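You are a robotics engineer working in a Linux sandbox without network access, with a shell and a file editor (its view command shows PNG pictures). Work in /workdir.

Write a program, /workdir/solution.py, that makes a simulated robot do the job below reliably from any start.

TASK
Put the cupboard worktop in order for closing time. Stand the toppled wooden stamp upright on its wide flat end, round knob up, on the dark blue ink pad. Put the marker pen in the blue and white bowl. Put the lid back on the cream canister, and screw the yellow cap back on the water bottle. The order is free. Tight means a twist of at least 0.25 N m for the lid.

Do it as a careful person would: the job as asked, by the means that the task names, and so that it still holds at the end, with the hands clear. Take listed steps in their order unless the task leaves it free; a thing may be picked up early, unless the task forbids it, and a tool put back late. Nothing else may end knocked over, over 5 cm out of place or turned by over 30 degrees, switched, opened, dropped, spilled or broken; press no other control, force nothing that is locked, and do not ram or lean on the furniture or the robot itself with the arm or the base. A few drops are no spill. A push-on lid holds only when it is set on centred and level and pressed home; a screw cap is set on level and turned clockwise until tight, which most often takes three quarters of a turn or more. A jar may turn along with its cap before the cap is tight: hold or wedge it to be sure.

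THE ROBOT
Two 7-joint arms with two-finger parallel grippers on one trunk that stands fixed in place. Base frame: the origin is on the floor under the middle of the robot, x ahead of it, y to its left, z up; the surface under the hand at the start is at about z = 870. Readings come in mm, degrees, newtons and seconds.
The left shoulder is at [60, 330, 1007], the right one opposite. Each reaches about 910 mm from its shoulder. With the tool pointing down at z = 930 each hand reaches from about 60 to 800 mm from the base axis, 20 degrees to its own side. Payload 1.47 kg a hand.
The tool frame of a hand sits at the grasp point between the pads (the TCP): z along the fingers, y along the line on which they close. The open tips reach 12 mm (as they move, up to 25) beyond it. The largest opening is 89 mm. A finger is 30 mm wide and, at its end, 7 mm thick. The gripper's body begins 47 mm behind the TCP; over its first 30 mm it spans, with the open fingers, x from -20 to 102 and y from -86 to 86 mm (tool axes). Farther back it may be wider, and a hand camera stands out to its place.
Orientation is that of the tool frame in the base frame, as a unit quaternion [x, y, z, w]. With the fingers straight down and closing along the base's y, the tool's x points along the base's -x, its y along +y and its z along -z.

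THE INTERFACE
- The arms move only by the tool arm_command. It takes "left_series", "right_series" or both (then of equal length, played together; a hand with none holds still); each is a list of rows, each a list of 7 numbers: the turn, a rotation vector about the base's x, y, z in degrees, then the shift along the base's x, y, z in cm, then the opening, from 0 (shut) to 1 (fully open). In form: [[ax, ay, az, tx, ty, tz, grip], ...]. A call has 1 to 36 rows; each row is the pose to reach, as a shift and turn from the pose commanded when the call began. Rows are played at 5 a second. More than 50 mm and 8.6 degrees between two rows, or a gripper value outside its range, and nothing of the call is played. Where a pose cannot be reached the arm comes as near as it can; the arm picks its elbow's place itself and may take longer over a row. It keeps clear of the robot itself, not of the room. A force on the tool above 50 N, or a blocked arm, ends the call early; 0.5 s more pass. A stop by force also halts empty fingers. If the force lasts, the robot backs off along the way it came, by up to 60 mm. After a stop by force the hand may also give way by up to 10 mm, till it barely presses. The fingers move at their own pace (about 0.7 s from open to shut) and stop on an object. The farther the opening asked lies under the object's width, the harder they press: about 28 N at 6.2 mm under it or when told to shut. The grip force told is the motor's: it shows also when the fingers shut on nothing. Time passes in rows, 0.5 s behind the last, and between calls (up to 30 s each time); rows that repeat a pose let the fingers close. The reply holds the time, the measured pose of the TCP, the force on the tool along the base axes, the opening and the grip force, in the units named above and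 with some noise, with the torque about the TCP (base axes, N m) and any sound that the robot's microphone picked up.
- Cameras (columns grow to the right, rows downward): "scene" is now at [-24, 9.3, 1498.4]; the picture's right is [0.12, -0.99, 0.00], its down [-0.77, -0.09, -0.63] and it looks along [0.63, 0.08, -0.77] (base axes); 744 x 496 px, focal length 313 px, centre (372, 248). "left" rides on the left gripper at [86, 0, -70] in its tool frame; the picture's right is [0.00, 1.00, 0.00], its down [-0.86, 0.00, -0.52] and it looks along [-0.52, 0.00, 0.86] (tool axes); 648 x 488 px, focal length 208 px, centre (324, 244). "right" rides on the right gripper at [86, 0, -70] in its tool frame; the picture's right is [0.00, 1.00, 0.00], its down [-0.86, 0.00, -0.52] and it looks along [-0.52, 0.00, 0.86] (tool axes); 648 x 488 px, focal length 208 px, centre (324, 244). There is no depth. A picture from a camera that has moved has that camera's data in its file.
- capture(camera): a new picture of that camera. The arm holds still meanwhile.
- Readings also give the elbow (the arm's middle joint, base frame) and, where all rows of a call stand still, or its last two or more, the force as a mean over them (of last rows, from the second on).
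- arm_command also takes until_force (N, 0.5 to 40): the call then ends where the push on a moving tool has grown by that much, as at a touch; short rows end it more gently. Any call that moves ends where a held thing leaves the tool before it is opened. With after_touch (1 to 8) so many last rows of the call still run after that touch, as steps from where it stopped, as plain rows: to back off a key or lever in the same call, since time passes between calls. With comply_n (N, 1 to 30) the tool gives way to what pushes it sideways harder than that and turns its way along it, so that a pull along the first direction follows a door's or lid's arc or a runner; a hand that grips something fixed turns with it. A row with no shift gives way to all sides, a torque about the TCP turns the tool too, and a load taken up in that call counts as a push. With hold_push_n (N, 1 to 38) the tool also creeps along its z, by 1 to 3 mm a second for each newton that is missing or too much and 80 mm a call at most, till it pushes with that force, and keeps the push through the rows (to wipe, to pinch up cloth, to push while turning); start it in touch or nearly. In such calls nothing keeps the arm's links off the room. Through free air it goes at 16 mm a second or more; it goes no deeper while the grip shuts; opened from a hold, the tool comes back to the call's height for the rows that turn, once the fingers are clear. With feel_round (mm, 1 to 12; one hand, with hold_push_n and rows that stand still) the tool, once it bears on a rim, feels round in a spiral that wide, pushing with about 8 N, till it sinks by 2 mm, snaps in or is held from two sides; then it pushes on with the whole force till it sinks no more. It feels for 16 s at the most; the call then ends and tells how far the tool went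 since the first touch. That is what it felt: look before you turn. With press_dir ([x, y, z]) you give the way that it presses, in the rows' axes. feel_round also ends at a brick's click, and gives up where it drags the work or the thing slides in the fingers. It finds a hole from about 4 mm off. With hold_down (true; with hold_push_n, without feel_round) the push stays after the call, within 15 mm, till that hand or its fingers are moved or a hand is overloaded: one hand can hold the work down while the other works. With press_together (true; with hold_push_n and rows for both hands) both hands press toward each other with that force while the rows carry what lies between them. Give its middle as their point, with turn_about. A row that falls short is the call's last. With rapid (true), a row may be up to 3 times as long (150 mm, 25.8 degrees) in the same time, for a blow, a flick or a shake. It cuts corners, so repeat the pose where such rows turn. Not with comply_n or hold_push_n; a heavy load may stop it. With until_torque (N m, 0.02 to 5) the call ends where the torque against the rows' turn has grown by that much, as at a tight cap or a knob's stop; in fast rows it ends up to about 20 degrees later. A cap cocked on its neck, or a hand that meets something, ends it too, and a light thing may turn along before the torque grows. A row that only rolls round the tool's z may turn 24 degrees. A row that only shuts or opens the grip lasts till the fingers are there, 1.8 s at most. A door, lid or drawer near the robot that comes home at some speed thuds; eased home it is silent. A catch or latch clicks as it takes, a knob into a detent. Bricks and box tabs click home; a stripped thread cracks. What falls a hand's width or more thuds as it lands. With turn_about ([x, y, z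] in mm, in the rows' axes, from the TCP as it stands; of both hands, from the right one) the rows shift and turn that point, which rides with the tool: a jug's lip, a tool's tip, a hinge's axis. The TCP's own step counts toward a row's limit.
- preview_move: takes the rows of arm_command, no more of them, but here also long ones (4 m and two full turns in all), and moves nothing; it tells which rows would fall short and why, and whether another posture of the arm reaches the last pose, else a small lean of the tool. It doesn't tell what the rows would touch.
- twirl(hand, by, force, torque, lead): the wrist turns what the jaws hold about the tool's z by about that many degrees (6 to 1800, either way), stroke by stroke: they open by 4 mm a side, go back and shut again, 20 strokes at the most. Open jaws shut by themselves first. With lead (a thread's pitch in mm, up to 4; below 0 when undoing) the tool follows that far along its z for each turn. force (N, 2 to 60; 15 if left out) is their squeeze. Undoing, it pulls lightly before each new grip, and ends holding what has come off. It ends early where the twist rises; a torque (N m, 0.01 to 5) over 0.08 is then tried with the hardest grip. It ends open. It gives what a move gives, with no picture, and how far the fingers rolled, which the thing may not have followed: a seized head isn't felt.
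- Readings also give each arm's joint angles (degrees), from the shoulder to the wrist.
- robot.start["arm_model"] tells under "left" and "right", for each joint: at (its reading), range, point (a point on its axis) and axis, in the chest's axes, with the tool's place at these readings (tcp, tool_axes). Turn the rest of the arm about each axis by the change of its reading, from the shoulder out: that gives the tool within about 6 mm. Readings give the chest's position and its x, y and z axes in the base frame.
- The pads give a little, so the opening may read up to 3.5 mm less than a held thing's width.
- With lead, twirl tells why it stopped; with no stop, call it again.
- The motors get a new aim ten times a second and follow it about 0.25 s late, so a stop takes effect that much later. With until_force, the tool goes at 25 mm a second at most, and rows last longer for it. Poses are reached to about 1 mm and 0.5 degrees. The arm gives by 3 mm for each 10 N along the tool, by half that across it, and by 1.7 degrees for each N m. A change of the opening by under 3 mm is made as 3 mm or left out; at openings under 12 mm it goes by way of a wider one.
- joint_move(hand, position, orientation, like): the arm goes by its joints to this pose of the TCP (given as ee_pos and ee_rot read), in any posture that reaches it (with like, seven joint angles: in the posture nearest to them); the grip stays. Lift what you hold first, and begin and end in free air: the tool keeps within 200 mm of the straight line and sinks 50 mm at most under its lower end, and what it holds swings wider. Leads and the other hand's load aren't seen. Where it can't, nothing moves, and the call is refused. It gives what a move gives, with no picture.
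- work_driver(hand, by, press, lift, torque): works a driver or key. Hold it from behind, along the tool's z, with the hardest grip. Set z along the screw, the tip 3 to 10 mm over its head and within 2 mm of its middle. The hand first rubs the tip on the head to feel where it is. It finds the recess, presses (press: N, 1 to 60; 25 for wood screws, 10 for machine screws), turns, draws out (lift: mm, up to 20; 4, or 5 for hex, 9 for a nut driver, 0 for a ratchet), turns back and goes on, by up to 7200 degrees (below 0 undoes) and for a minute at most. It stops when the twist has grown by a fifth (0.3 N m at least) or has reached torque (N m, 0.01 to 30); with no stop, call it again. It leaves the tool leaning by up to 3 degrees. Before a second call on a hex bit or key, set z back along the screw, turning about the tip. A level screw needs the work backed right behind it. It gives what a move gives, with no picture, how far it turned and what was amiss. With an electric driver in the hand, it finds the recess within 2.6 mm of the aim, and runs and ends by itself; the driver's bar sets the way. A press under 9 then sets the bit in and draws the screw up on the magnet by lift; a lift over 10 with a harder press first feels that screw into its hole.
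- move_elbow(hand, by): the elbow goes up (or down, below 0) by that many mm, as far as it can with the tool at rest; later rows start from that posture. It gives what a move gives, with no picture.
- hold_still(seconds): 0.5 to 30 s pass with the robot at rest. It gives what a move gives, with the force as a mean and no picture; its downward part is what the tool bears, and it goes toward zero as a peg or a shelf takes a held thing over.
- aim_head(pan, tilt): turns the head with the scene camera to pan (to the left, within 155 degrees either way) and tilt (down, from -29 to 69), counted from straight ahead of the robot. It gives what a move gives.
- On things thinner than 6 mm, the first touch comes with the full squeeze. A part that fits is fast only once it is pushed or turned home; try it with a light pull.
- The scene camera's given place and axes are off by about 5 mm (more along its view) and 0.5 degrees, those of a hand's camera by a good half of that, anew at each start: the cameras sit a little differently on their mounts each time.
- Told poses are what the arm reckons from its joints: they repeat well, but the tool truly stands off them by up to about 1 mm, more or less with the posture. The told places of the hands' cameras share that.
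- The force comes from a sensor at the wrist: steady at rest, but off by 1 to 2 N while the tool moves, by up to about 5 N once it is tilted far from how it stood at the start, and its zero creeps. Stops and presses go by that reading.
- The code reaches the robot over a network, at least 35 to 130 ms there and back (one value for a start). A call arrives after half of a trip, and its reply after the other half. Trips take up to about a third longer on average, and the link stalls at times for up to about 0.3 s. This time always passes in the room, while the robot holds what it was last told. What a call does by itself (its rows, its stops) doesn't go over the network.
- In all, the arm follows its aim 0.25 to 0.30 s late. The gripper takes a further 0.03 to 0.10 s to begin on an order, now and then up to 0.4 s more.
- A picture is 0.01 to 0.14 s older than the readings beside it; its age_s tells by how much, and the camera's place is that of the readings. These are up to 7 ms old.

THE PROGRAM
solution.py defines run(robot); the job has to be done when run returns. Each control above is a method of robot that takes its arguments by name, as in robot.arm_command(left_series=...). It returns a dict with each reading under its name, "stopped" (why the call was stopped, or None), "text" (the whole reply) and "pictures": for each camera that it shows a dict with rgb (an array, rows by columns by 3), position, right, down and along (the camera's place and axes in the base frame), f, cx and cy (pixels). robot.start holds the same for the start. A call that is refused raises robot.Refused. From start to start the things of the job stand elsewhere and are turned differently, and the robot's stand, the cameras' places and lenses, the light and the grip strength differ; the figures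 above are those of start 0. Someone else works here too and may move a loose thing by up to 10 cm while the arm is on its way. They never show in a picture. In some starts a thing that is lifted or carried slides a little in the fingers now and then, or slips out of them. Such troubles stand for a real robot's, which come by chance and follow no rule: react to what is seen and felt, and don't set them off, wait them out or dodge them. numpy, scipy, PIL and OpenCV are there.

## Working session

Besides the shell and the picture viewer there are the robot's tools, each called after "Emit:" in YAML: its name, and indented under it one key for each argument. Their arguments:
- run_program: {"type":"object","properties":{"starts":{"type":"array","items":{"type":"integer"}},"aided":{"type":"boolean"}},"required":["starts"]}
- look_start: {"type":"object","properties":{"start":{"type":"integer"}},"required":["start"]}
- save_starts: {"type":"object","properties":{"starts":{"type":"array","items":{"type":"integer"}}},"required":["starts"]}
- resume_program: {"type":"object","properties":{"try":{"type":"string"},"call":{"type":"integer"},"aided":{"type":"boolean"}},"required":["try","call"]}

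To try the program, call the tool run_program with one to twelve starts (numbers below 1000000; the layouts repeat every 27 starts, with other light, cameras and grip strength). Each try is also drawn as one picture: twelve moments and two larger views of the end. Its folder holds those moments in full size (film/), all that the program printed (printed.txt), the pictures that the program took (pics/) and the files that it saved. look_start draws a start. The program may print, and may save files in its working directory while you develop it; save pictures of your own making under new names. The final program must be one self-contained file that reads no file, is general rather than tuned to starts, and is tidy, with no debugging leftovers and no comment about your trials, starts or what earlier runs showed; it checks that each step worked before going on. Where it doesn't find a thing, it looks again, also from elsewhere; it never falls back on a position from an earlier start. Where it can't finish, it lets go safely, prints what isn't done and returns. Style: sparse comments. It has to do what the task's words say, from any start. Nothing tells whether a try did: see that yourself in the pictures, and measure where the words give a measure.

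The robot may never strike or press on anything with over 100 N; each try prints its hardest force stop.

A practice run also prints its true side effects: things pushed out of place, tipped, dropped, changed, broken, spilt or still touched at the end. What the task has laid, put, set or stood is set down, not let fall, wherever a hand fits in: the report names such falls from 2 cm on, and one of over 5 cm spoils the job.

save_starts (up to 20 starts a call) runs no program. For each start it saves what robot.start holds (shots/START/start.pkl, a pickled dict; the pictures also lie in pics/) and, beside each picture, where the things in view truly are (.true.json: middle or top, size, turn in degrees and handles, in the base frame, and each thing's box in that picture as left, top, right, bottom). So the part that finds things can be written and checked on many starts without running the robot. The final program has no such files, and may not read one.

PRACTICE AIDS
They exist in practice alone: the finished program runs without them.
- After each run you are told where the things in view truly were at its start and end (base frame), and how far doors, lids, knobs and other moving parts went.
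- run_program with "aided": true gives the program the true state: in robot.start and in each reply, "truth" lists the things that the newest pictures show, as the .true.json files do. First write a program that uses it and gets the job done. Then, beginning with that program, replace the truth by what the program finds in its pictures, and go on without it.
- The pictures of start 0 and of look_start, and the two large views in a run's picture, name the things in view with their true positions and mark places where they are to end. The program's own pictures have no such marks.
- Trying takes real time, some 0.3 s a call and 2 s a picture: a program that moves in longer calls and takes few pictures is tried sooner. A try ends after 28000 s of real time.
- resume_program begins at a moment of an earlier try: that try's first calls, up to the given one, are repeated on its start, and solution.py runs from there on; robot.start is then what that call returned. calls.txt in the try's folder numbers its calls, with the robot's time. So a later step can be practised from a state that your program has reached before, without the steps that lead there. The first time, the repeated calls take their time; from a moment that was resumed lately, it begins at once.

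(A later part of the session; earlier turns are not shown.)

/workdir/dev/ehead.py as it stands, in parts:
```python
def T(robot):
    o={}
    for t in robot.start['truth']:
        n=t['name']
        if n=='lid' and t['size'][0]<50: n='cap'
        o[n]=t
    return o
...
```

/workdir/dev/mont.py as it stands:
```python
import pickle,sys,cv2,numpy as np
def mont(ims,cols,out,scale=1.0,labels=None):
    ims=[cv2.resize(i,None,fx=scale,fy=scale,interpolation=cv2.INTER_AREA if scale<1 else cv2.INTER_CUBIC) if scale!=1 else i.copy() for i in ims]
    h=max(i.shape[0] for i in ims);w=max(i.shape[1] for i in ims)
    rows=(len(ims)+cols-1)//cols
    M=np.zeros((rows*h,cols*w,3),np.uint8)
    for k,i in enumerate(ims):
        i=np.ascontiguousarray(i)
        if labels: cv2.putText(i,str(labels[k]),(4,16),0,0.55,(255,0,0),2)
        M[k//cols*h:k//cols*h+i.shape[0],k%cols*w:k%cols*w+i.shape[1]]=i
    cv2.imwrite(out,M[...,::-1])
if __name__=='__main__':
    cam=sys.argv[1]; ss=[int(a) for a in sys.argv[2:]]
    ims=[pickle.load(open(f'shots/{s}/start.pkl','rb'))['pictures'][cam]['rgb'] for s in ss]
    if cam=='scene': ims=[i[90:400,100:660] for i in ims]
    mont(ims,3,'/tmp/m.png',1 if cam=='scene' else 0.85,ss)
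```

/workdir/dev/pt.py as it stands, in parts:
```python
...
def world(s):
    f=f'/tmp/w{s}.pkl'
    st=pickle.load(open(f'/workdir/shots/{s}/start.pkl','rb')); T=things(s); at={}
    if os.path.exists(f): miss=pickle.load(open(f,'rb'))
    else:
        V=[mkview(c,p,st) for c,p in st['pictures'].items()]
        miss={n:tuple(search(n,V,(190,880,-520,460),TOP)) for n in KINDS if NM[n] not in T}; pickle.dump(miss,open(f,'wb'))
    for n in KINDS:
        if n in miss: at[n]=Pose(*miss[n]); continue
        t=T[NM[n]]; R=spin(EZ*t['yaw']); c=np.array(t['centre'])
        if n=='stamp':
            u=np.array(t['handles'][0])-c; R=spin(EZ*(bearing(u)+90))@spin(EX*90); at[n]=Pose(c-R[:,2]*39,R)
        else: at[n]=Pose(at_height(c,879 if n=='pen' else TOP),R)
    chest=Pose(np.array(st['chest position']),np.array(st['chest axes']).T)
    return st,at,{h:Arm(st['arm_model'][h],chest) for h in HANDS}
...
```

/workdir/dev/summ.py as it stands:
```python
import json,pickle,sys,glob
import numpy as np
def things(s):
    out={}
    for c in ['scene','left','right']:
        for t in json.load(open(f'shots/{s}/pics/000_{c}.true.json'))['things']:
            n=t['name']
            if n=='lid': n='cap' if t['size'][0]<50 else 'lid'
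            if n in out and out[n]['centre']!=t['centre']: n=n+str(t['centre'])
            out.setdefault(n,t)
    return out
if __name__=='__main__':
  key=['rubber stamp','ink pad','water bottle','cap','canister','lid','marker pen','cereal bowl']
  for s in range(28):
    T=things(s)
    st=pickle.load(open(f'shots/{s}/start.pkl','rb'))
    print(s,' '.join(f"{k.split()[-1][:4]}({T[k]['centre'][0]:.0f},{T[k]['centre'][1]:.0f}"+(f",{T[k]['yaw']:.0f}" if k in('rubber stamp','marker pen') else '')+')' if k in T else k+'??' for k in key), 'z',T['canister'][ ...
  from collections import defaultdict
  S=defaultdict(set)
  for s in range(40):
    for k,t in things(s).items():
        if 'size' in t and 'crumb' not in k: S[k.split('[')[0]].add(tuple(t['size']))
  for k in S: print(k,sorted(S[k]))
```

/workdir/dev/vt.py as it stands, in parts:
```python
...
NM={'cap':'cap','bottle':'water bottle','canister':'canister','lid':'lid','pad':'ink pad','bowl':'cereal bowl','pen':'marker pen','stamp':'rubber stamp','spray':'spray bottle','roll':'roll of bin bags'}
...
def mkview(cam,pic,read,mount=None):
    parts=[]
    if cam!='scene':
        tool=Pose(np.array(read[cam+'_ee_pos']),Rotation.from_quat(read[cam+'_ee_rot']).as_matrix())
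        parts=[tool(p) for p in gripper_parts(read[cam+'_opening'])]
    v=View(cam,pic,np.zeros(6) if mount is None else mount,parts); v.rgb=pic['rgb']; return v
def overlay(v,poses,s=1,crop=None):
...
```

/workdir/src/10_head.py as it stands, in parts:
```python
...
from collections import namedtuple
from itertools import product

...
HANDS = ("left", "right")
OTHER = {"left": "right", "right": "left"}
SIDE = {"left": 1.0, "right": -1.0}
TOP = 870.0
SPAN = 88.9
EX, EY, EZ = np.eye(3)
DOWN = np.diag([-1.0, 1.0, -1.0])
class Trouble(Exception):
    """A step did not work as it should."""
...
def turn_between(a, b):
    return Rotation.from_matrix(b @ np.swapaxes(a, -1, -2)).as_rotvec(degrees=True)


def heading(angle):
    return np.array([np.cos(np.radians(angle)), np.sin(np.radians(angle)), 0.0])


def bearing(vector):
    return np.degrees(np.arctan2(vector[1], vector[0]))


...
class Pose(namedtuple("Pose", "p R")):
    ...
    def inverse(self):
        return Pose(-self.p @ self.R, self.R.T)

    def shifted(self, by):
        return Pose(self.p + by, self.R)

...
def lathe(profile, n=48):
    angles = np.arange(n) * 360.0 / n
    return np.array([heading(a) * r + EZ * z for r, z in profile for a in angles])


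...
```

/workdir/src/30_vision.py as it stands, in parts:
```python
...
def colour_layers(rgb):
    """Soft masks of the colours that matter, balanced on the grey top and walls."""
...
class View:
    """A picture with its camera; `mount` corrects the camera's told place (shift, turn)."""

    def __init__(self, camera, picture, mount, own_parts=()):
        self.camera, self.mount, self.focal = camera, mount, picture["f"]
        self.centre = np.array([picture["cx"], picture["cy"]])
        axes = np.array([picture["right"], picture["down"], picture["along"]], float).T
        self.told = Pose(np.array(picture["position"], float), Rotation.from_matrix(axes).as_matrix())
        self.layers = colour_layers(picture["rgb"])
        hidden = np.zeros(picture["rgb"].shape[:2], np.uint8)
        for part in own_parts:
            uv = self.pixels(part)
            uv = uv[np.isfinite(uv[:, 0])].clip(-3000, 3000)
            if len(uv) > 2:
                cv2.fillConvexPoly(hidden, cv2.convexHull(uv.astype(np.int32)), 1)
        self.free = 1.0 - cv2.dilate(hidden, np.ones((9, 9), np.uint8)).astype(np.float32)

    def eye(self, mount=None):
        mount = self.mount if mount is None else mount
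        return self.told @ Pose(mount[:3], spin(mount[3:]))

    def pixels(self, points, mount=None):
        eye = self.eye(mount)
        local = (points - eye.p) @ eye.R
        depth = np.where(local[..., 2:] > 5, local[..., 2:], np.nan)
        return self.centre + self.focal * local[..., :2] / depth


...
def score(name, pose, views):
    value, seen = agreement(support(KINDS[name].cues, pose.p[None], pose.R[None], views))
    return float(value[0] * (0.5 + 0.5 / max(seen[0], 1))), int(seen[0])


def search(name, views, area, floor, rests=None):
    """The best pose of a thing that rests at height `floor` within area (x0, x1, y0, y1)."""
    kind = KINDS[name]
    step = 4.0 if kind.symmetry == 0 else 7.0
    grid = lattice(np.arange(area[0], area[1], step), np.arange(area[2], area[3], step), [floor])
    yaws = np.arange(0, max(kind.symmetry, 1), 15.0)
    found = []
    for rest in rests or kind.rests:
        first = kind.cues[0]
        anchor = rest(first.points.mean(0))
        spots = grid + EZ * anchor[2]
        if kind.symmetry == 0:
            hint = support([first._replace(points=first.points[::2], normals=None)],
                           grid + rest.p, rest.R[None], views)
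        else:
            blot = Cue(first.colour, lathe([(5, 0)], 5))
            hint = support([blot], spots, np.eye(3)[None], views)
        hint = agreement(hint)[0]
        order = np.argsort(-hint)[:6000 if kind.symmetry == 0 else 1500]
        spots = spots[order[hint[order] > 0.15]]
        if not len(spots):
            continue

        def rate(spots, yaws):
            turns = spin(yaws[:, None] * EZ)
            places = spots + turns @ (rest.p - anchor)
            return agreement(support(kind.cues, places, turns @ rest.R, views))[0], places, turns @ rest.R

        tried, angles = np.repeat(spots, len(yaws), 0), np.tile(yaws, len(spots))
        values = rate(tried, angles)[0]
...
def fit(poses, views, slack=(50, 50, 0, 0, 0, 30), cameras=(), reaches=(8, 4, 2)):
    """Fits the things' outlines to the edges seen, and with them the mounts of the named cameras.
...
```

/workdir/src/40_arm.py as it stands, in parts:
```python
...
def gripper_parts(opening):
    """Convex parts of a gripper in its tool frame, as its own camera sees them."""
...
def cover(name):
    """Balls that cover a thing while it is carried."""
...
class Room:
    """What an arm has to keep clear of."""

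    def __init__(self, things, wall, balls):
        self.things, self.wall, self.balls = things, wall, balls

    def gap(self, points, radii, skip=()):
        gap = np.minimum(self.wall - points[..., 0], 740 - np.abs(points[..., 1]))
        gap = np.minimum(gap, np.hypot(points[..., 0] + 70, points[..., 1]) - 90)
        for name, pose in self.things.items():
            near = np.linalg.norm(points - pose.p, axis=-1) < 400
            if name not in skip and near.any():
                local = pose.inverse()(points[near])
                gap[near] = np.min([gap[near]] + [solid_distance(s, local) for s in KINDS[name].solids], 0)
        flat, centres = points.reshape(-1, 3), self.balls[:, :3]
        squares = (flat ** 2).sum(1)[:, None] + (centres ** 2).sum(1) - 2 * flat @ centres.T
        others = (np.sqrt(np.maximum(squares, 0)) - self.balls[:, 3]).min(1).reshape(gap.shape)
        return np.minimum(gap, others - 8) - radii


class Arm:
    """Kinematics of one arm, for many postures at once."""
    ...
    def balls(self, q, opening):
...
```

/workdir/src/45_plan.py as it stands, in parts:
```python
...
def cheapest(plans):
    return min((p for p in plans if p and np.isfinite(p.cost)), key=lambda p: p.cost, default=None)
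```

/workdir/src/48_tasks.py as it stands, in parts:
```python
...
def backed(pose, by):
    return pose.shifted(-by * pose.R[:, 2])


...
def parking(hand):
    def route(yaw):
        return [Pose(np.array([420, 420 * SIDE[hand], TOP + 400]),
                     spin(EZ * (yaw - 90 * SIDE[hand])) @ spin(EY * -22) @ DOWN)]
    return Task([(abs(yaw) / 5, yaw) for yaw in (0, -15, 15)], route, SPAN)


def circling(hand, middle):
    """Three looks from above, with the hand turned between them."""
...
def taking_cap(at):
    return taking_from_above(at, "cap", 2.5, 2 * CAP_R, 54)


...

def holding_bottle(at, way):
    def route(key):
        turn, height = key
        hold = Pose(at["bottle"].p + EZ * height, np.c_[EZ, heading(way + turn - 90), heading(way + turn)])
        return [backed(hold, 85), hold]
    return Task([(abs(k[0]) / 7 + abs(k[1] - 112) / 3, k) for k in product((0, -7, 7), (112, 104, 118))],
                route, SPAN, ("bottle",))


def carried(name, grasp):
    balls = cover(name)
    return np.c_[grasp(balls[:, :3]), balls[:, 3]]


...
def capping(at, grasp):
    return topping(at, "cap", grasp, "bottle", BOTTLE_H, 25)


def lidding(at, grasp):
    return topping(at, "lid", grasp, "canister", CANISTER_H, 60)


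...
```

View /tmp/m.png

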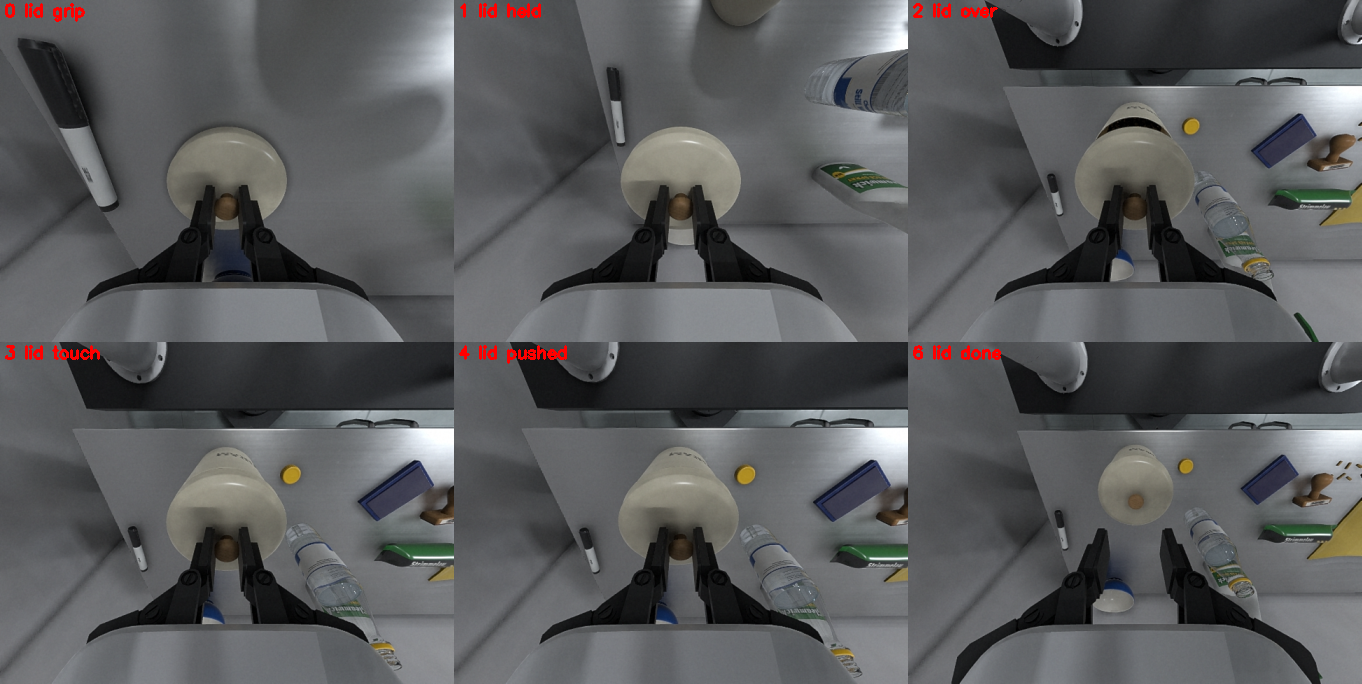

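```bash
cd /workdir && python3 - <<'E'
s=open('src/30_vision.py').read()
old=s[s.index("    def __init__(self, camera, picture, mount, own_parts=()):"):s.index("    def eye(self")]
new='''    def __init__(self, camera, picture, mount):
        self.camera, self.mount, self.focal = camera, mount, picture["f"]
        self.centre = np.array([picture["cx"], picture["cy"]])
        axes = np.array([picture["right"], picture["down"], picture["along"]], float).T
        self.told = Pose(np.array(picture["position"], float), Rotation.from_matrix(axes).as_matrix())
        self.layers = colour_layers(picture["rgb"])
        self.free = np.ones(picture["rgb"].shape[:2], np.float32)

    def hiding(self, parts):
        """The same view, but for what these convex sets of points cover."""
        hidden = np.zeros(self.free.shape, np.uint8)
        for part in parts:
            uv = self.pixels(part)
            uv = uv[np.isfinite(uv[:, 0])].clip(-3000, 3000)
            if len(uv) > 2:
                cv2.fillConvexPoly(hidden, cv2.convexHull(uv.astype(np.int32)), 1)
        view = copy(self)
        view.free = self.free * (1 - cv2.dilate(hidden, np.ones((9, 9), np.uint8)))
        return view

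'''
s=s.replace(old,new)
s=s.replace('''def search(name, views, area, floor, rests=None):
    """The best pose of a thing that rests at height `floor` within area (x0, x1, y0, y1)."""''',
'''def search(name, views, area, floor, room):
    """The best pose of a thing that rests at height `floor` within area (x0, x1, y0, y1), where room is left."""''')
s=s.replace("for rest in rests or kind.rests:","for rest in kind.rests:")
s=s.replace('''        spots = spots[order[hint[order] > 0.15]]
''','''        spots = spots[order[hint[order] > 0.15]]
        spots = spots[room.gap(spots * [1, 1, 0] + EZ * (floor + 6), 0) > 2]
''')
open('src/30_vision.py','w').write(s)
s=open('src/10_head.py').read()
s=s.replace("from itertools","from copy import copy\nfrom itertools")
open('src/10_head.py','w').write(s)
s=open('src/40_arm.py').read()
s=s.replace('''        others = (np.sqrt(np.maximum(squares, 0)) - self.balls[:, 3]).min(1).reshape(gap.shape)''',
'''        others = (np.sqrt(np.maximum(squares, 0)) - self.balls[:, 3]).min(1, initial=999).reshape(gap.shape)''')
s=s.replace("def __init__(self, things, wall, balls):","def __init__(self, things, wall=np.inf, balls=np.zeros((0, 4))):")
open('src/40_arm.py','w').write(s)
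s=open('dev/vt.py').read()
s=s.replace("v=View(cam,pic,np.zeros(6) if mount is None else mount,parts)","v=View(cam,pic,np.zeros(6) if mount is None else mount).hiding(parts)").replace("460),TOP)","460),TOP,Room({}))").replace("[1-4]*","[1-6]*")
open('dev/vt.py','w').write(s)
s=open('dev/pt.py').read()
s=s.replace("460),TOP)","460),TOP,Room({}))")
open('dev/pt.py','w').write(s)
E
cat > src/50_worker.py <<'E'
# ---------------------------------------------------------------- moving and looking

Load = namedtuple("Load", "name grasp width source")
WORKTOP = (190, 880, -520, 460)
SPHERE = np.vstack([lathe([(0.7, -0.7), (1, 0), (0.7, 0.7)], 8), EZ, -EZ])
FINDING_ORDER = ("canister", "bowl", "lid", "pad", "roll", "spray", "cap", "bottle", "stamp", "pen")


def around(p, reach):
    return p[0] - reach, p[0] + reach, p[1] - reach, p[1] + reach


def differs(name, a, b, by):
    points = np.vstack([cue.points for cue in KINDS[name].cues if cue.sign > 0])
    if KINDS[name].symmetry != 360:
        points = points[:1] * 0
    return np.linalg.norm(a(points) - b(points), axis=1).max() > by


class Worker:
    """The robot, and what it knows of the worktop."""

    def __init__(self, robot):
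        self.robot, self.state = robot, dict(robot.start)
        chest = Pose(np.array(self.state["chest position"]), np.array(self.state["chest axes"]).T)
        self.arms = {hand: Arm(self.state["arm_model"][hand], chest) for hand in HANDS}
        self.mounts = {camera: np.zeros(6) for camera in ("scene", *HANDS)}
        self.grips = {hand: self.opening(hand) for hand in HANDS}
        self.at, self.loads, self.placed, self.parked = {}, {}, set(), set()
        self.wall = np.inf

    def call(self, control, **arguments):
        try:
            reply = getattr(self.robot, control)(**arguments)
        except self.robot.Refused as refusal:
            raise Trouble(f"{control} was refused: {refusal}")
        self.state.update(reply)
        return reply

    def tool(self, hand):
        return Pose(np.array(self.state[hand + "_ee_pos"], float),
                    Rotation.from_quat(self.state[hand + "_ee_rot"]).as_matrix())

    def joints(self, hand):
        return np.array(self.state[hand + "_joint angles"], float)

    def opening(self, hand):
        return self.state[hand + "_opening"]

    def play(self, hand, steps, **guards):
        grip = float(np.clip(self.grips[hand] / SPAN, 0, 1))
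        rows = [[*map(float, turn), *map(float, shift / 10), grip] for turn, shift in steps]
        return self.call("arm_command", **{hand + "_series": rows}, **guards)

    def stand(self, hand, rows, **guards):
        return self.play(hand, [(0 * EZ, 0 * EZ)] * rows, **guards)

    def move(self, hand, goal, pace=40.0, feel=None):
        """Moves the tool straight to a pose, `pace` mm a row; with `feel` (N), tells whether a touch ended it."""
        self.parked.discard(hand)
        here = self.tool(hand)
        shift, turn = goal.p - here.p, turn_between(here.R, goal.R)
        count = int(max(np.linalg.norm(shift) / pace, np.linalg.norm(turn) / min(8, pace / 2))) + 1
        steps = [(turn * t, shift * t) for t in np.minimum(np.arange(1, count + 2) / count, 1)[:36]]
        stopped = self.play(hand, steps, **({"until_force": feel} if feel else {}))["stopped"]
        self.check_load(hand)
        if stopped and not feel:
            raise Trouble(f"the {hand} hand was stopped: {stopped}")
        if not stopped and count > 35:
            return self.move(hand, goal, pace, feel)
        if not stopped and np.linalg.norm(self.tool(hand).p - goal.p) > 8:
            raise Trouble(f"the {hand} hand fell short of its goal")
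        return bool(stopped)

    def settle(self, hand, goal):
        for _ in range(3):
            here = self.tool(hand)
            if np.linalg.norm(goal.p - here.p) < 0.4 and np.linalg.norm(turn_between(here.R, goal.R)) < 0.3:
                break
            self.move(hand, goal, 15)

    def spread(self, hand, opening):
        self.grips[hand] = opening
        self.stand(hand, 2)

    def check_load(self, hand):
        load = self.loads.get(hand)
        if load and self.opening(hand) < load.width / 2:
            del self.loads[hand]
            raise Trouble(f"the {load.name} slipped out of the fingers")

    def room(self, hand, without=(), other=None):
        other = self.joints(OTHER[hand]) if other is None else other
        things = {name: pose for name, pose in self.at.items() if name not in without}
        return Room(things, self.wall, self.arms[OTHER[hand]].balls(other, SPAN))

    def plan(self, hand, task):
        return plan(hand, self.arms[hand], self.room(hand), task, self.joints(hand))

    def set_out(self, way, opening):
        """Follows a plan up to the pose over its route."""
        hand = way.hand
        pace = 28 if hand in self.loads else 42
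        if np.linalg.norm(way.lead[0].p - self.tool(hand).p) > 3:
            self.move(hand, way.lead[0], pace)
        if hand not in self.loads:
            self.grips[hand] = opening
        if way.posture is not None:
            self.parked.discard(hand)
            goal = way.lead[1]
            reply = self.call("joint_move", hand=hand, position=goal.p.tolist(), like=way.posture.tolist(),
                              orientation=Rotation.from_matrix(goal.R).as_quat().tolist())
            self.check_load(hand)
            if reply["stopped"]:
                raise Trouble(f"the {hand} arm was stopped: {reply['stopped']}")
        self.move(hand, way.lead[1], pace)

    def go(self, hand, task):
        way = self.plan(hand, task)
        if way is None:
            raise Trouble(f"no free way for the {hand} arm")
        self.set_out(way, task.opening)
        if np.linalg.norm(way.lead[2].p - self.tool(hand).p) > 3:
            self.move(hand, way.lead[2], 28)
        return task.route(way.key)

    def park(self, hand):
        if hand not in self.parked:
            task = parking(hand)
            if hand in self.loads:
                task = task._replace(load=carried(*self.loads[hand][:2]))
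            self.go(hand, task)
            self.parked.add(hand)

    def view(self, camera, picture):
        parts = []
        for hand in HANDS:
            if hand == camera:
                parts += [self.tool(hand)(part) for part in gripper_parts(self.opening(hand))]
            else:
                parts += [b[:3] + b[3] * SPHERE for b in self.arms[hand].balls(self.joints(hand), self.opening(hand))]
        return View(camera, picture, self.mounts[camera]).hiding(parts)

    def look(self, camera):
        return self.view(camera, self.call("capture", camera=camera)["pictures"][camera])

    def past_loads(self, view):
        return view.hiding([(self.tool(hand) @ load.grasp)(outline.points) for hand, load in self.loads.items()
                            if load.name != "bottle" for outline in KINDS[load.name].outlines])

    def find(self, name, views, area=WORKTOP, least=0.5):
        others = Room({n: pose for n, pose in self.at.items() if n != name})
        found = [search(name, views, area, TOP, others)]
        if name in ("stamp", "cap", "pen") and "pad" in self.at:
            found.append(search(name, views, around(self.at["pad"].p, 60), TOP + PAD_H, others))
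        found = [fit({name: pose}, views)[0][name] for pose in found if pose]
        best = max(found, key=lambda pose: score(name, pose, views)[0], default=None)
        return best if best and score(name, best, views)[0] > least else None

    def survey(self, views):
        """Finds anew all that is loose; what these views do not show keeps its last known place."""
        for name in FINDING_ORDER:
            if name not in self.placed:
                pose = self.find(name, views)
                if pose:
                    self.at[name] = pose
        backs = {"bowl": BOWL_R, "spray": 40, "lid": LID_R, "bottle": BOTTLE_R, "canister": CANISTER_R}
        self.wall = max([self.at[n].p[0] + size for n, size in backs.items() if n in self.at] + [740])

    def refresh(self, views):
        """Follows up things that have left their places, and tells whether there were any."""
        changed = False
        for name, pose in list(self.at.items()):
            value, seen = score(name, pose, views)
            if seen and value < 0.3 and name not in self.placed:
                found = self.find(name, views, around(pose.p, 140), 0.6)
                if found and differs(name, pose, found, 12):
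                    self.at[name], changed = found, True
        return changed

    def locate(self, name, views):
        """Measures where a thing is from close by."""
        slack = (30, 30, 4, 6, 6, 30) if name == "stamp" else (30, 30, 0, 0, 0, 30)
        for pose in (self.at[name], None):
            pose = pose or self.find(name, views, around(self.at[name].p, 140), 0.4)
            if pose:
                poses, quality = fit({name: pose}, views, slack)
                if quality[name] > 0.4 and score(name, poses[name], views)[0] > 0.35:
                    self.at[name] = poses[name]
                    return
        raise Trouble(f"the {name} is not where it was")

    def measure_load(self, hand, view):
        """Measures how the held thing sits in the fingers."""
        load, tool = self.loads[hand], self.tool(hand)
        slack = {"cap": (6, 6, 1, 0, 0, 0), "lid": (6, 6, 1.5, 3, 3, 0)}.get(load.name, (6, 6, 6, 12, 12, 12))
        poses, quality = fit({load.name: tool @ load.grasp}, [view], slack, reaches=(12, 6, 3, 1.5))
        if quality[load.name] < 0.3:
            raise Trouble(f"the {load.name} does not sit in the fingers as it should")
        self.loads[hand] = load._replace(grasp=tool.inverse() @ poses[load.name])

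    def circle(self, hand, middle):
        views = []
        for pose in self.go(hand, circling(hand, middle)):
            if views:
                self.move(hand, pose)
            views.append(self.look(hand))
        self.park(hand)
        return views

    def overview(self):
        for hand in HANDS:
            self.park(hand)
        return [self.look(camera) for camera in self.mounts]

    def get_ready(self):
        """Finds the things, and from their outlines how the cameras sit on their mounts."""
        self.survey([self.view(*item) for item in self.robot.start["pictures"].items()])
        self.call("aim_head", pan=0, tilt=48)
        views = self.overview()
        self.survey(views)
        for hand in HANDS:
            views += self.circle(hand, self.at["bottle"].p if "bottle" in self.at else EX * 450)
        marks = {n: self.at[n] for n in ("canister", "lid", "pad", "bowl", "cap", "bottle") if n in self.at}
        fit(marks, views, cameras=list(self.mounts), reaches=(14, 8, 4, 3))
        self.survey(views)
E
cat > src/60_jobs.py <<'E'
# ---------------------------------------------------------------- the jobs

WIDTHS = {"cap": (27, 35), "lid": (14, 25), "pen": (13, 22), "stamp": (22, 34), "bottle": (52, 68)}


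class Tidier(Worker):
    def approach(self, hand, name, make_task, choose=None):
        """Goes to the start of a route aimed at a thing, watching for changes; returns the route as seen from there."""
        for _ in range(4):
            task = make_task()
            way = choose() if choose else self.plan(hand, task)
            if way is None:
                raise Trouble(f"no free way to the {name}")
            self.set_out(way, task.opening)
            views = [self.past_loads(self.look(camera)) for camera in (hand, "scene")]
            if self.refresh(views):
                continue
            planned = self.at[name]
            if np.linalg.norm(way.lead[2].p - self.tool(hand).p) > 3:
                self.move(hand, way.lead[2], 24)
            view = self.look(hand)
            if hand in self.loads:
                self.measure_load(hand, view)
            views = [self.past_loads(view)]
            if name == "bottle" and OTHER[hand] in self.loads:
                views.append(self.look(OTHER[hand]))
            self.locate(name, views)
            if not differs(name, planned, self.at[name], 12):
                return make_task().route(way.key)
        raise Trouble(f"the {name} does not stay in place")

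    def close_on(self, hand, name, route):
        self.move(hand, route[0], 15)
        self.move(hand, backed(route[1], 30), 15)
        if self.move(hand, route[1], 4, feel=4) and np.linalg.norm(self.tool(hand).p - route[1].p) > 4:
            raise Trouble(f"the fingers met something on their way to the {name}")
        self.settle(hand, route[1])
        self.spread(hand, 0)
        low, high = WIDTHS[name]
        if not low < self.opening(hand) < high:
            raise Trouble(f"the fingers missed the {name}")
        tool = self.tool(hand)
        self.loads[hand] = Load(name, tool.inverse() @ self.at[name], self.opening(hand), tool)

    def let_go(self, hand, opening):
        load = self.loads.pop(hand)
        self.at[load.name] = self.tool(hand) @ load.grasp
        self.spread(hand, opening)

    def best_pick(self, hand, name, taking, placing):
        """A plan to take a thing in such a way that it can then be put in its place."""
        task, best = taking(self.at), None
        for _ in range(8):
            pick = self.plan(hand, task)
            if pick is None or (best and pick.cost > best.cost - 20):
                break
            grasp = task.route(pick.key)[-1].inverse() @ self.at[name]
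            place = plan(hand, self.arms[hand], self.room(hand, [name]), placing(self.at, grasp), pick.final)
            if place:
                best = cheapest([best, pick._replace(cost=pick.cost + place.cost)])
            task = task._replace(options=[option for option in task.options if option[1] != pick.key])
        return best

    def take(self, name, taking, placing, hands=HANDS):
        picks = [cheapest(self.best_pick(hand, name, taking, placing) for hand in hands)]
        if picks[0] is None:
            raise Trouble(f"neither hand can bring the {name} to its place")
        hand = picks[0].hand
        route = self.approach(hand, name, lambda: taking(self.at),
                              lambda: picks.pop() if picks else self.best_pick(hand, name, taking, placing))
        self.close_on(hand, name, route)
        del self.at[name]
        self.move(hand, self.tool(hand).shifted(EZ * 35), 10)
        self.measure_load(hand, self.look(hand))
        return hand

    def bring(self, hand, placing, target):
        return self.approach(hand, target, lambda: placing(self.at, self.loads[hand].grasp))

    def choose_capping(self):
        """Which hand caps, from where the other holds the bottle, how far it draws it in, and which goes first."""
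        options, bottle, cap = [], self.at["bottle"], Pose(EZ * 27, DOWN)
        for draw, swerve in [(0, 0)] + list(product((40, 80, 130), (0, -45, 45))):
            for hand in HANDS:
                holder, arm = OTHER[hand], self.arms[hand]
                shift = draw * heading(bearing(arm.points[0] - bottle.p) + swerve)
                path = np.linspace(bottle.p, bottle.p + shift, 8) + EZ * 8
                if draw and self.room(hand).gap(path, BOTTLE_R + 8, ["bottle"]).min() < 0:
                    continue
                for way in np.arange(0, 141, 20) * SIDE[hand]:
                    hold = self.plan(holder, holding_bottle(self.at, way, shift))
                    if hold is None:
                        continue
                    room = self.room(hand, other=hold.final)
                    room.things["bottle"] = bottle.shifted(shift)
                    top = plan(hand, arm, room, capping(room.things, cap))
                    if top is None:
                        continue
                    first = plan(hand, arm, room, taking_cap(self.at), self.joints(hand))
                    pick = first or self.plan(hand, taking_cap(self.at))
                    if pick:
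                        cost = hold.cost + top.cost + pick.cost + draw / 2 + (0 if first else 45)
                        options.append((cost, hand, way, shift, bool(first)))
            if options and min(option[0] for option in options) < 85 + draw / 2:
                break
        if not options:
            raise Trouble("the hands cannot get at the bottle together")
        return min(options, key=lambda option: option[0])[1:]

    def shift_bottle(self, hand, shift):
        if np.linalg.norm(shift) > 5:
            start = self.tool(hand)
            self.move(hand, start.shifted(EZ * 4), 4)
            self.move(hand, start.shifted(EZ * 4 + shift), 8)
            self.move(hand, start.shifted(shift), 2)
            self.at["bottle"] = self.at["bottle"].shifted(shift)

    def hold_bottle(self, hand, way, shift):
        self.close_on(hand, "bottle", self.approach(hand, "bottle", lambda: holding_bottle(self.at, way, shift)))
        self.shift_bottle(hand, shift)
        self.locate("bottle", [self.look(hand)])

    def release_bottle(self, hand):
        self.shift_bottle(hand, (self.loads[hand].source.p - self.tool(hand).p) * [1, 1, 0])
        self.let_go(hand, SPAN)
        self.move(hand, backed(self.tool(hand), 85), 15)

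    def cap_bottle(self):
        hand, way, shift, hold_first = self.choose_capping()
        holder = OTHER[hand]
        if hold_first:
            self.hold_bottle(holder, way, shift)
        self.take("cap", taking_cap, capping, [hand])
        if not hold_first:
            self.park(hand)
            self.hold_bottle(holder, way, shift)
        _, over, under = self.bring(hand, capping, "bottle")
        self.move(hand, over, 10)
        self.settle(hand, over)
        self.look(holder)
        self.move(hand, under, 2, feel=4)
        self.look(holder)
        del self.loads[hand]
        reply = self.call("twirl", hand=hand, by=720, force=15, torque=0.35, lead=3)
        self.spread(hand, 54)
        self.move(hand, self.tool(hand).shifted(EZ * 35), 10)
        self.look(holder)
        self.park(hand)
        self.release_bottle(holder)

    def lid_canister(self):
        hand = self.take("lid", taking_lid, lidding)
        _, over, under = self.bring(hand, lidding, "canister")
        self.move(hand, over, 10)
        self.settle(hand, over)
        self.move(hand, under.shifted(-EZ * 8), 2, feel=4)
        self.look(hand)
        self.stand(hand, 14, hold_push_n=30)
        self.look(hand)
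        self.let_go(hand, 46)
        self.move(hand, self.tool(hand).shifted(EZ * 60), 15)
        self.look(hand)

    def put_pen_away(self):
        hand = self.take("pen", taking_pen, dropping_off_pen)
        over, release, away = self.bring(hand, dropping_off_pen, "bowl")
        self.move(hand, over, 15)
        self.move(hand, release, 3, feel=3)
        self.look(hand)
        self.let_go(hand, 34)
        self.move(hand, away, 10)
        self.look(hand)

    def stand_stamp(self):
        hand = self.take("stamp", taking_stamp, standing_stamp)
        over, release, away = self.bring(hand, standing_stamp, "pad")
        self.move(hand, over, 15)
        self.move(hand, release.shifted(EZ * 10), 8)
        self.move(hand, release.shifted(-EZ * 8), 1.5, feel=3)
        self.look(hand)
        self.let_go(hand, 54)
        self.move(hand, backed(self.tool(hand), 55), 8)
        self.look(hand)


def run(robot):
    tidier = Tidier(robot)
    tidier.get_ready()
    for name, job in (("cap", tidier.cap_bottle), ("lid", tidier.lid_canister),
                      ("pen", tidier.put_pen_away), ("stamp", tidier.stand_stamp)):
        job()
        tidier.placed.add(name)
        tidier.refresh(tidier.overview())
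E
python3 - <<'E'
s=open('/workdir/src/48_tasks.py').read()
s=s.replace("def holding_bottle(at, way):","def holding_bottle(at, way, shift):").replace("return [backed(hold, 85), hold]","return [backed(hold, 85), hold, hold.shifted(shift)]")
open('/workdir/src/48_tasks.py','w').write(s)
E
cat > dev/log.py <<'E'


# ---- development logging (not part of the final program)
import pickle as _pk, traceback as _tb, time as _tm
_real_run = run
_LOG = []
def _ev(kind, **kw): _LOG.append(dict(kind=kind, **kw))
def _plain(x):
    if isinstance(x, Pose): return ("pose", x.p.copy(), x.R.copy())
    if isinstance(x, Load): return ("load", x.name, _plain(x.grasp), x.width)
    if isinstance(x, dict): return {k: _plain(v) for k, v in x.items()}
    if isinstance(x, np.ndarray): return x.copy()
    return x
def _wrap(cls, name):
    inner = getattr(cls, name)
    def outer(self, *a, **k):
        _ev("in", fn=name, args=[x for x in a if isinstance(x, (str, int, float))])
        try:
            return inner(self, *a, **k)
        except Trouble as t:
            _ev("trouble", fn=name, text=str(t)); raise
        finally:
            _ev("out", fn=name, args=[x for x in a if isinstance(x, (str, int, float))], at=_plain(self.at), loads=_plain(self.loads), mounts=_plain(self.mounts))
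    setattr(cls, name, outer)
for _n in ("survey", "refresh", "locate", "measure_load", "get_ready", "close_on", "park", "approach", "take", "cap_bottle", "lid_canister", "put_pen_away", "stand_stamp", "recover", "choose_capping"):
    if hasattr(Tidier, _n): _wrap(Tidier, _n)
_call = Worker.call
def _logged(self, control, **a):
    r = _call(self, control, **a)
    rec = {k: v for k, v in r.items() if k != "pictures"}
    pics = {c: {**p, "rgb": cv2.imencode(".png", p["rgb"])[1]} for c, p in (r.get("pictures") or {}).items()}
    _ev("call", control=control, args={k: (v[-1], len(v)) if k.endswith("series") else v for k, v in a.items()}, reply=rec, pics=pics,
        state={k: v for k, v in self.state.items() if k.startswith(("left", "right"))}, cpu=_tm.process_time(),
        at=_plain(self.at), loads=_plain(self.loads), mounts=_plain(self.mounts))
    return r
Worker.call = _logged
def run(robot):
    _ev("start", state={k: v for k, v in robot.start.items()})
    try:
        _real_run(robot)
    except Exception:
        print(_tb.format_exc()[-1500:])
    finally:
        _pk.dump(_LOG, open("log.pkl", "wb"))
E
cat > dev/build.sh <<'E'
#!/bin/bash
# usage: build.sh [extra files...]
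cd /workdir
python3 - "$@" <<'P'
import glob,sys
parts=[open(f).read().strip('\n') for f in sorted(glob.glob('src/*.py'))]
open('solution.py','w').write('\n\n\n'.join(parts)+'\n'+''.join(open(f).read() for f in sys.argv[1:]))
P
python3 -c "import ast;ast.parse(open('/workdir/solution.py').read())" && wc -l solution.py
E
chmod +x dev/build.sh; dev/build.sh dev/log.py
```

```text
1364 solution.py
```

Emit:
run_program:
  starts: [0]
  aided: true

```text
start 0: the program ran to its end; ended at 75 s after 34 calls; force stops 0; side effects: none; picture: runs/006_start0/film.png
truly, at the start (base frame, mm): rubber stamp middle [319.0, 265.0, 886.0], turned 100.0 degrees; ink pad middle [305.0, 153.0, 876.0], turned -38.0 degrees; water bottle middle [404.0, 1.0, 976.0], turned 59.0 degrees; canister middle [277.0, -162.0, 937.0], turned -107.0 degrees; marker pen middle [448.0, -368.0, 879.0], turned 174.0 degrees; cereal bowl middle [704.0, -239.0, 904.0], turned -23.0 degrees; spray bottle trigger middle [588.0, 157.0, 1095.0], turned to -0.0 degrees (shut 0.0, open 20.0); spray bottle middle [588.0, 121.0, 1005.0], turned -90.0 degrees; roll of bin bags middle [444.0, 280.0, 896.0], turned 90.0 degrees; lid middle [268.0, -50.0, 876.0], turned 90.0 degrees; lid middle [488.0, -250.0, 892.0], turned 90.0 degrees; sev crumb middle [296.0, 294.0, 872.0], turned 157.0 degrees; sev crumb middle [264.0, 294.0, 872.0], turned 168.0 degrees; sev crumb middle [293.0, 320.0, 872.0], turned 149.0 degrees; sev crumb middle [269.0, 318.0, 872.0], turned 180.0 degrees; sev crumb middle [298.0, 342.0, 872.0], turned -117.0 degrees
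truly, at the end (base frame, mm): rubber stamp middle [319.0, 265.0, 886.0], turned 100.0 degrees; ink pad middle [305.0, 153.0, 876.0], turned -38.0 degrees; water bottle middle [404.0, 1.0, 976.0], turned 59.0 degrees; canister middle [277.0, -162.0, 937.0], turned -107.0 degrees; marker pen middle [448.0, -368.0, 879.0], turned 174.0 degrees; cereal bowl middle [704.0, -239.0, 904.0], turned -23.0 degrees; spray bottle middle [588.0, 121.0, 1005.0], turned -90.0 degrees; lid middle [268.0, -50.0, 876.0], turned 90.0 degrees; roll of bin bags middle [444.0, 280.0, 896.0], turned 90.0 degrees; spray bottle trigger middle [588.0, 157.0, 1095.0], turned to -0.0 degrees (shut 0.0, open 20.0); lid middle [488.0, -250.0, 892.0], turned 90.0 degrees
truly, parts that move: spray bottle trigger turns from 0 (shut) to 20 (open) degrees: -0 at the start, -0 to -0 on the way, -0 at the end
Traceback (most recent call last):
  File "solution.py", line 1360, in run
    _real_run(robot)
    ~~~~~~~~~^^^^^^^
  File "solution.py", line 1318, in run
    job()
    ~~~^^
  File "solution.py", line 1339, in outer
    return inner(self, *a, **k)
  File "solution.py", line 1259, in cap_bottle
    self.hold_bottle(holder, way, shift)
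    ~~~~~~~~~~~~~~~~^^^^^^^^^^^^^^^^^^^^
  File "solution.py", line 1246, in hold_bottle
    self.close_on(hand, "bottle", self.approach(hand, "bottle", lambda: holding_bottle(self.at, way, shift)))
                                  ~~~~~~~~~~~~~^^^^^^^^^^^^^^^^^^^^^^^^^^^^^^^^^^^^^^^^^^^^^^^^^^^^^^^^^^^^^
  File "solution.py", line 1339, in outer
    return inner(self, *a, **k)
  File "solution.py", line 1154, in approach
    self.locate(name, views)
    ~~~~~~~~~~~^^^^^^^^^^^^^
  File "solution.py", line 1339, in outer
    return inner(self, *a, **k)
  File "solution.py", line 1090, in locate
    raise Trouble(f"the {name} is not where it was")
<run_path>.Trouble: the bottle is not where it was
```

```bash
cd /workdir && cat > dev/lv.py <<'E'
"""lv.py RUN [t|e|p idx...]  timeline / errors / pictures"""
from vt import *
def load(run):
    if not run.startswith('runs'): run=glob.glob(f'/workdir/runs/{int(run):03d}_*')[0]
    return pickle.load(open(run+'/log.pkl','rb'))
def P(x): return Pose(x[1],x[2])
def captures(L):
    out=[]; n=0
    for i,e in enumerate(L):
        if e['kind']=='call':
            n+=1
            if e['pics']:
                nxt=next((x for x in L[i+1:] if x['kind']=='call' and not x['pics']),None) or [x for x in L if 'at' in x][-1]
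                out.append((n,e,nxt))
    return out
def worker(L):
    class Rb: start=L[0]['state']
    return Tidier(Rb)
def getview(L,e,mounts=None,w=None):
    w=w or worker(L); w.state.update(e['state']); cam,pic=next(iter(e['pics'].items())); pic={**pic,'rgb':cv2.imdecode(pic['rgb'],1)}
    if mounts is not None: w.mounts=mounts
    v=w.view(cam,pic); v.rgb=pic['rgb']; return v,w
def truth(tr):
    out={}
    for t in tr or []:
        n=t['name']
        if n=='lid': n='cap' if t['size'][0]<50 else 'lid'
        else: n={v:k for k,v in NM.items()}.get(n,n)
        out[n]=t
    return out
MID={'cap':6.6,'bottle':106.5,'canister':67.5,'lid':22,'pad':6.5,'bowl':34,'pen':0,'stamp':39,'spray':135,'roll':26}
def timeline(L,lo=0,hi=9999):
    n=0; T={}; cpu=0
    for e in L:
        if e['kind']=='call':
            n+=1; r=e['reply']; a=e['args']; T.update(truth(r.get('truth'))); dc=e['cpu']-cpu; cpu=e['cpu']
            if not lo<=n<=hi: continue
            h=a.get('hand') or ('left' if 'left_series' in a else 'right' if 'right_series' in a else None)
            o=f"{n:3d} t{r.get('time',0):6.1f} "+(f'[cpu {dc:.0f}] ' if dc>1.5 else '')+e['control'][:7]+' '+a.get('camera','')
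            if h:
                s=e['state']; o+=f"{h[0]} {s[h+'_ee_pos']} F{s[h+'_force']} op{s[h+'_opening']} "+' '.join(f'{k}={v}' for k,v in a.items() if k in('until_force','hold_push_n','feel_round','until_torque','by'))
            extra={k:v for k,v in r.items() if k not in('truth','text','time','stopped') and not k.startswith(('left','right','chest','head'))}
            print(o,(r.get('stopped') or '')[:90],extra or '')
        elif lo<=n<=hi:
            if e['kind']=='trouble': print('      TROUBLE',e['fn'],e['text'])
            elif e['kind']=='in' and e['fn'] not in('locate','measure_load','refresh','survey'): print('   >',e['fn'],*e['args'])
            elif e['kind']=='out':
                def err(name,pose):
                    c=pose(EZ*MID[name]); return f"{name} {c}"+(f" err {c-np.array(T[name]['centre'])}" if name in T else '')
                if e['fn']=='locate' and e['args'][0] in e['at']: print('      located',err(e['args'][0],P(e['at'][e['args'][0]])))
                if e['fn']=='measure_load' and e['args'][0] in e['loads']:
                    h=e['args'][0]; l=e['loads'][h]; g=P(l[2]); tool=Pose(np.array(s[h+'_ee_pos']),Rotation.from_quat(s[h+'_ee_rot']).as_matrix())
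                    print('      load',g.p,Rotation.from_matrix(g.R).as_rotvec(degrees=True),err(l[1],tool@g),'lean %.1f'%(tool@g).lean,T.get(l[1],{}).get('tilt',''))
                if e['fn']=='get_ready':
                    for k,v in e['at'].items(): print('      ',err(k,P(v)))
                    print('      ',{k:np.round(v,2).tolist() for k,v in e['mounts'].items()})
def pictures(L,ix,scale=0.7,cols=3,plain=False):
    ims=[];tags=[]
    for n,e,nxt in captures(L):
        if n in ix or not ix:
            v,w=getview(L,e,nxt['mounts']); poses={k:P(x) for k,x in nxt['at'].items()}
            for h,l in nxt['loads'].items():
                if l[1]!='bottle': poses[l[1]]=w.tool(h)@P(l[2])
            ims.append(v.rgb if plain else overlay(v,poses)); tags.append(f'{n} {v.camera}')
    mont(ims,min(cols,len(ims)),'/tmp/m.png',scale,tags)
if __name__=='__main__':
    L=load(sys.argv[1]); mode=sys.argv[2]; ix=[int(a) for a in sys.argv[3:]]
    if mode=='t': timeline(L,*ix)
    else: pictures(L,ix,1.0 if 0<len(ix)<=4 else 0.7,2 if 0<len(ix)<=4 else 3,mode=='r')
E
python3 dev/lv.py 6 t; python3 dev/lv.py 6 p
```

```text
   > get_ready
  1 t   3.4 [cpu 3] aim_hea   
   > park left
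  2 t   4.4 arm_com l [378.7, 98.9, 1214.8] F[0.1, -0.3, -0.1] op88.7   
  3 t   9.4 joint_m l [420.2, 419.7, 1270.2] F[-0.3, -0.2, 0.2] op88.7   
  4 t  10.3 arm_com l [420.3, 419.9, 1270.0] F[0.1, -0.2, 0.2] op88.7   
   > park right
  5 t  15.2 joint_m r [419.4, -420.0, 1269.9] F[1.3, 0.6, 0.2] op88.7   
  6 t  16.2 arm_com r [420.7, -419.7, 1270.1] F[1.1, 0.8, 0.3] op88.7   
  7 t   0.0 capture scene  {'taken': ''}
  8 t   0.0 capture left  {'taken': ''}
  9 t   0.0 capture right  {'taken': ''}
 10 t  21.6 [cpu 2] arm_com l [342.8, 29.5, 1269.4] F[0.2, 0.0, 0.0] op88.7   
 11 t  23.0 arm_com l [383.9, -14.6, 1229.7] F[0.3, -0.1, 0.3] op88.7   
 12 t   0.0 capture left  {'taken': ''}
 13 t  26.4 arm_com l [396.9, 22.8, 1200.5] F[0.6, -0.3, 0.1] op88.7   
 14 t   0.0 capture left  {'taken': ''}
 15 t  29.9 arm_com l [430.2, 2.3, 1199.7] F[0.3, 0.1, 0.4] op88.7   
 16 t   0.0 capture left  {'taken': ''}
   > park left
 17 t  31.0 arm_com l [415.4, 15.5, 1215.0] F[0.7, 0.0, 0.4] op88.7   
 18 t  35.6 joint_m l [419.8, 420.1, 1270.1] F[-0.6, -0.1, 0.8] op88.7   
 19 t  36.6 arm_com l [420.4, 420.2, 1269.9] F[-0.2, 0.0, 0.4] op88.7   
 20 t  39.7 arm_com r [342.3, -32.5, 1269.8] F[0.1, 0.0, -0.1] op88.7   
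 21 t  41.2 arm_com r [383.6, 10.0, 1229.8] F[-0.1, 0.0, -0.2] op88.7   
 22 t   0.0 capture right  {'taken': ''}
 23 t  44.6 arm_com r [397.2, -25.0, 1201.1] F[0.2, 0.1, 0.1] op88.7   
 24 t   0.0 capture right  {'taken': ''}
 25 t  48.1 arm_com r [429.7, -5.4, 1199.7] F[0.2, 0.1, -0.2] op88.7   
 26 t   0.0 capture right  {'taken': ''}
   > park right
 27 t  49.2 arm_com r [421.6, -12.2, 1214.5] F[0.0, -0.1, -0.1] op88.7   
 28 t  53.8 joint_m r [420.2, -420.6, 1269.4] F[1.3, 0.8, 0.0] op88.7   
 29 t  54.9 arm_com r [420.0, -418.9, 1270.5] F[1.3, 0.8, 0.1] op88.7   
       canister [ 275.3 -164.7  937.5] err [-1.7 -2.7  0.5]
       bowl [ 708.1 -242.6  904. ] err [ 4.1 -3.6  0. ]
       lid [ 488.7 -253.3  892. ] err [ 0.7 -3.3  0. ]
       pad [304.2 154.2 876.5] err [-0.8  1.2  0.5]
       roll [436. 272. 896.] err [-8. -8.  0.]
       spray [ 576.5  115.5 1005. ] err [-11.5  -5.5   0. ]
       cap [267.6 -51.2 876.6] err [-0.4 -1.2  0.6]
       bottle [403.9   0.4 976.5] err [-0.1 -0.6  0.5]
       stamp [319.4 267.3 886. ] err [0.4 2.3 0. ]
       pen [ 447.  -374.2  879. ] err [-1.  -6.2  0. ]
       {'scene': [-0.95, 1.84, -2.71, 0.19, -0.1, 0.11], 'left': [0.37, -2.22, 1.25, -0.13, 0.13, -0.07], 'right': [-0.15, 2.93, -4.29, 0.03, 0.06, 0.08]}
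   > cap_bottle
   > choose_capping
   > approach left bottle
 30 t  71.5 [cpu 12] arm_com l [388.5, 84.0, 1269.9] F[0.3, 0.5, -0.1] op88.7   
 31 t   0.0 capture left  {'taken': ''}
 32 t   0.0 capture scene  {'taken': ''}
 33 t  74.9 arm_com l [390.1, 84.7, 981.7] F[0.0, -0.1, 0.4] op88.7   
 34 t   0.0 capture left  {'taken': ''}
      TROUBLE locate the bottle is not where it was
      located bottle [403.9   0.4 976.5] err [-0.1 -0.6  0.5]
      TROUBLE approach the bottle is not where it was
      TROUBLE cap_bottle the bottle is not where it was
```

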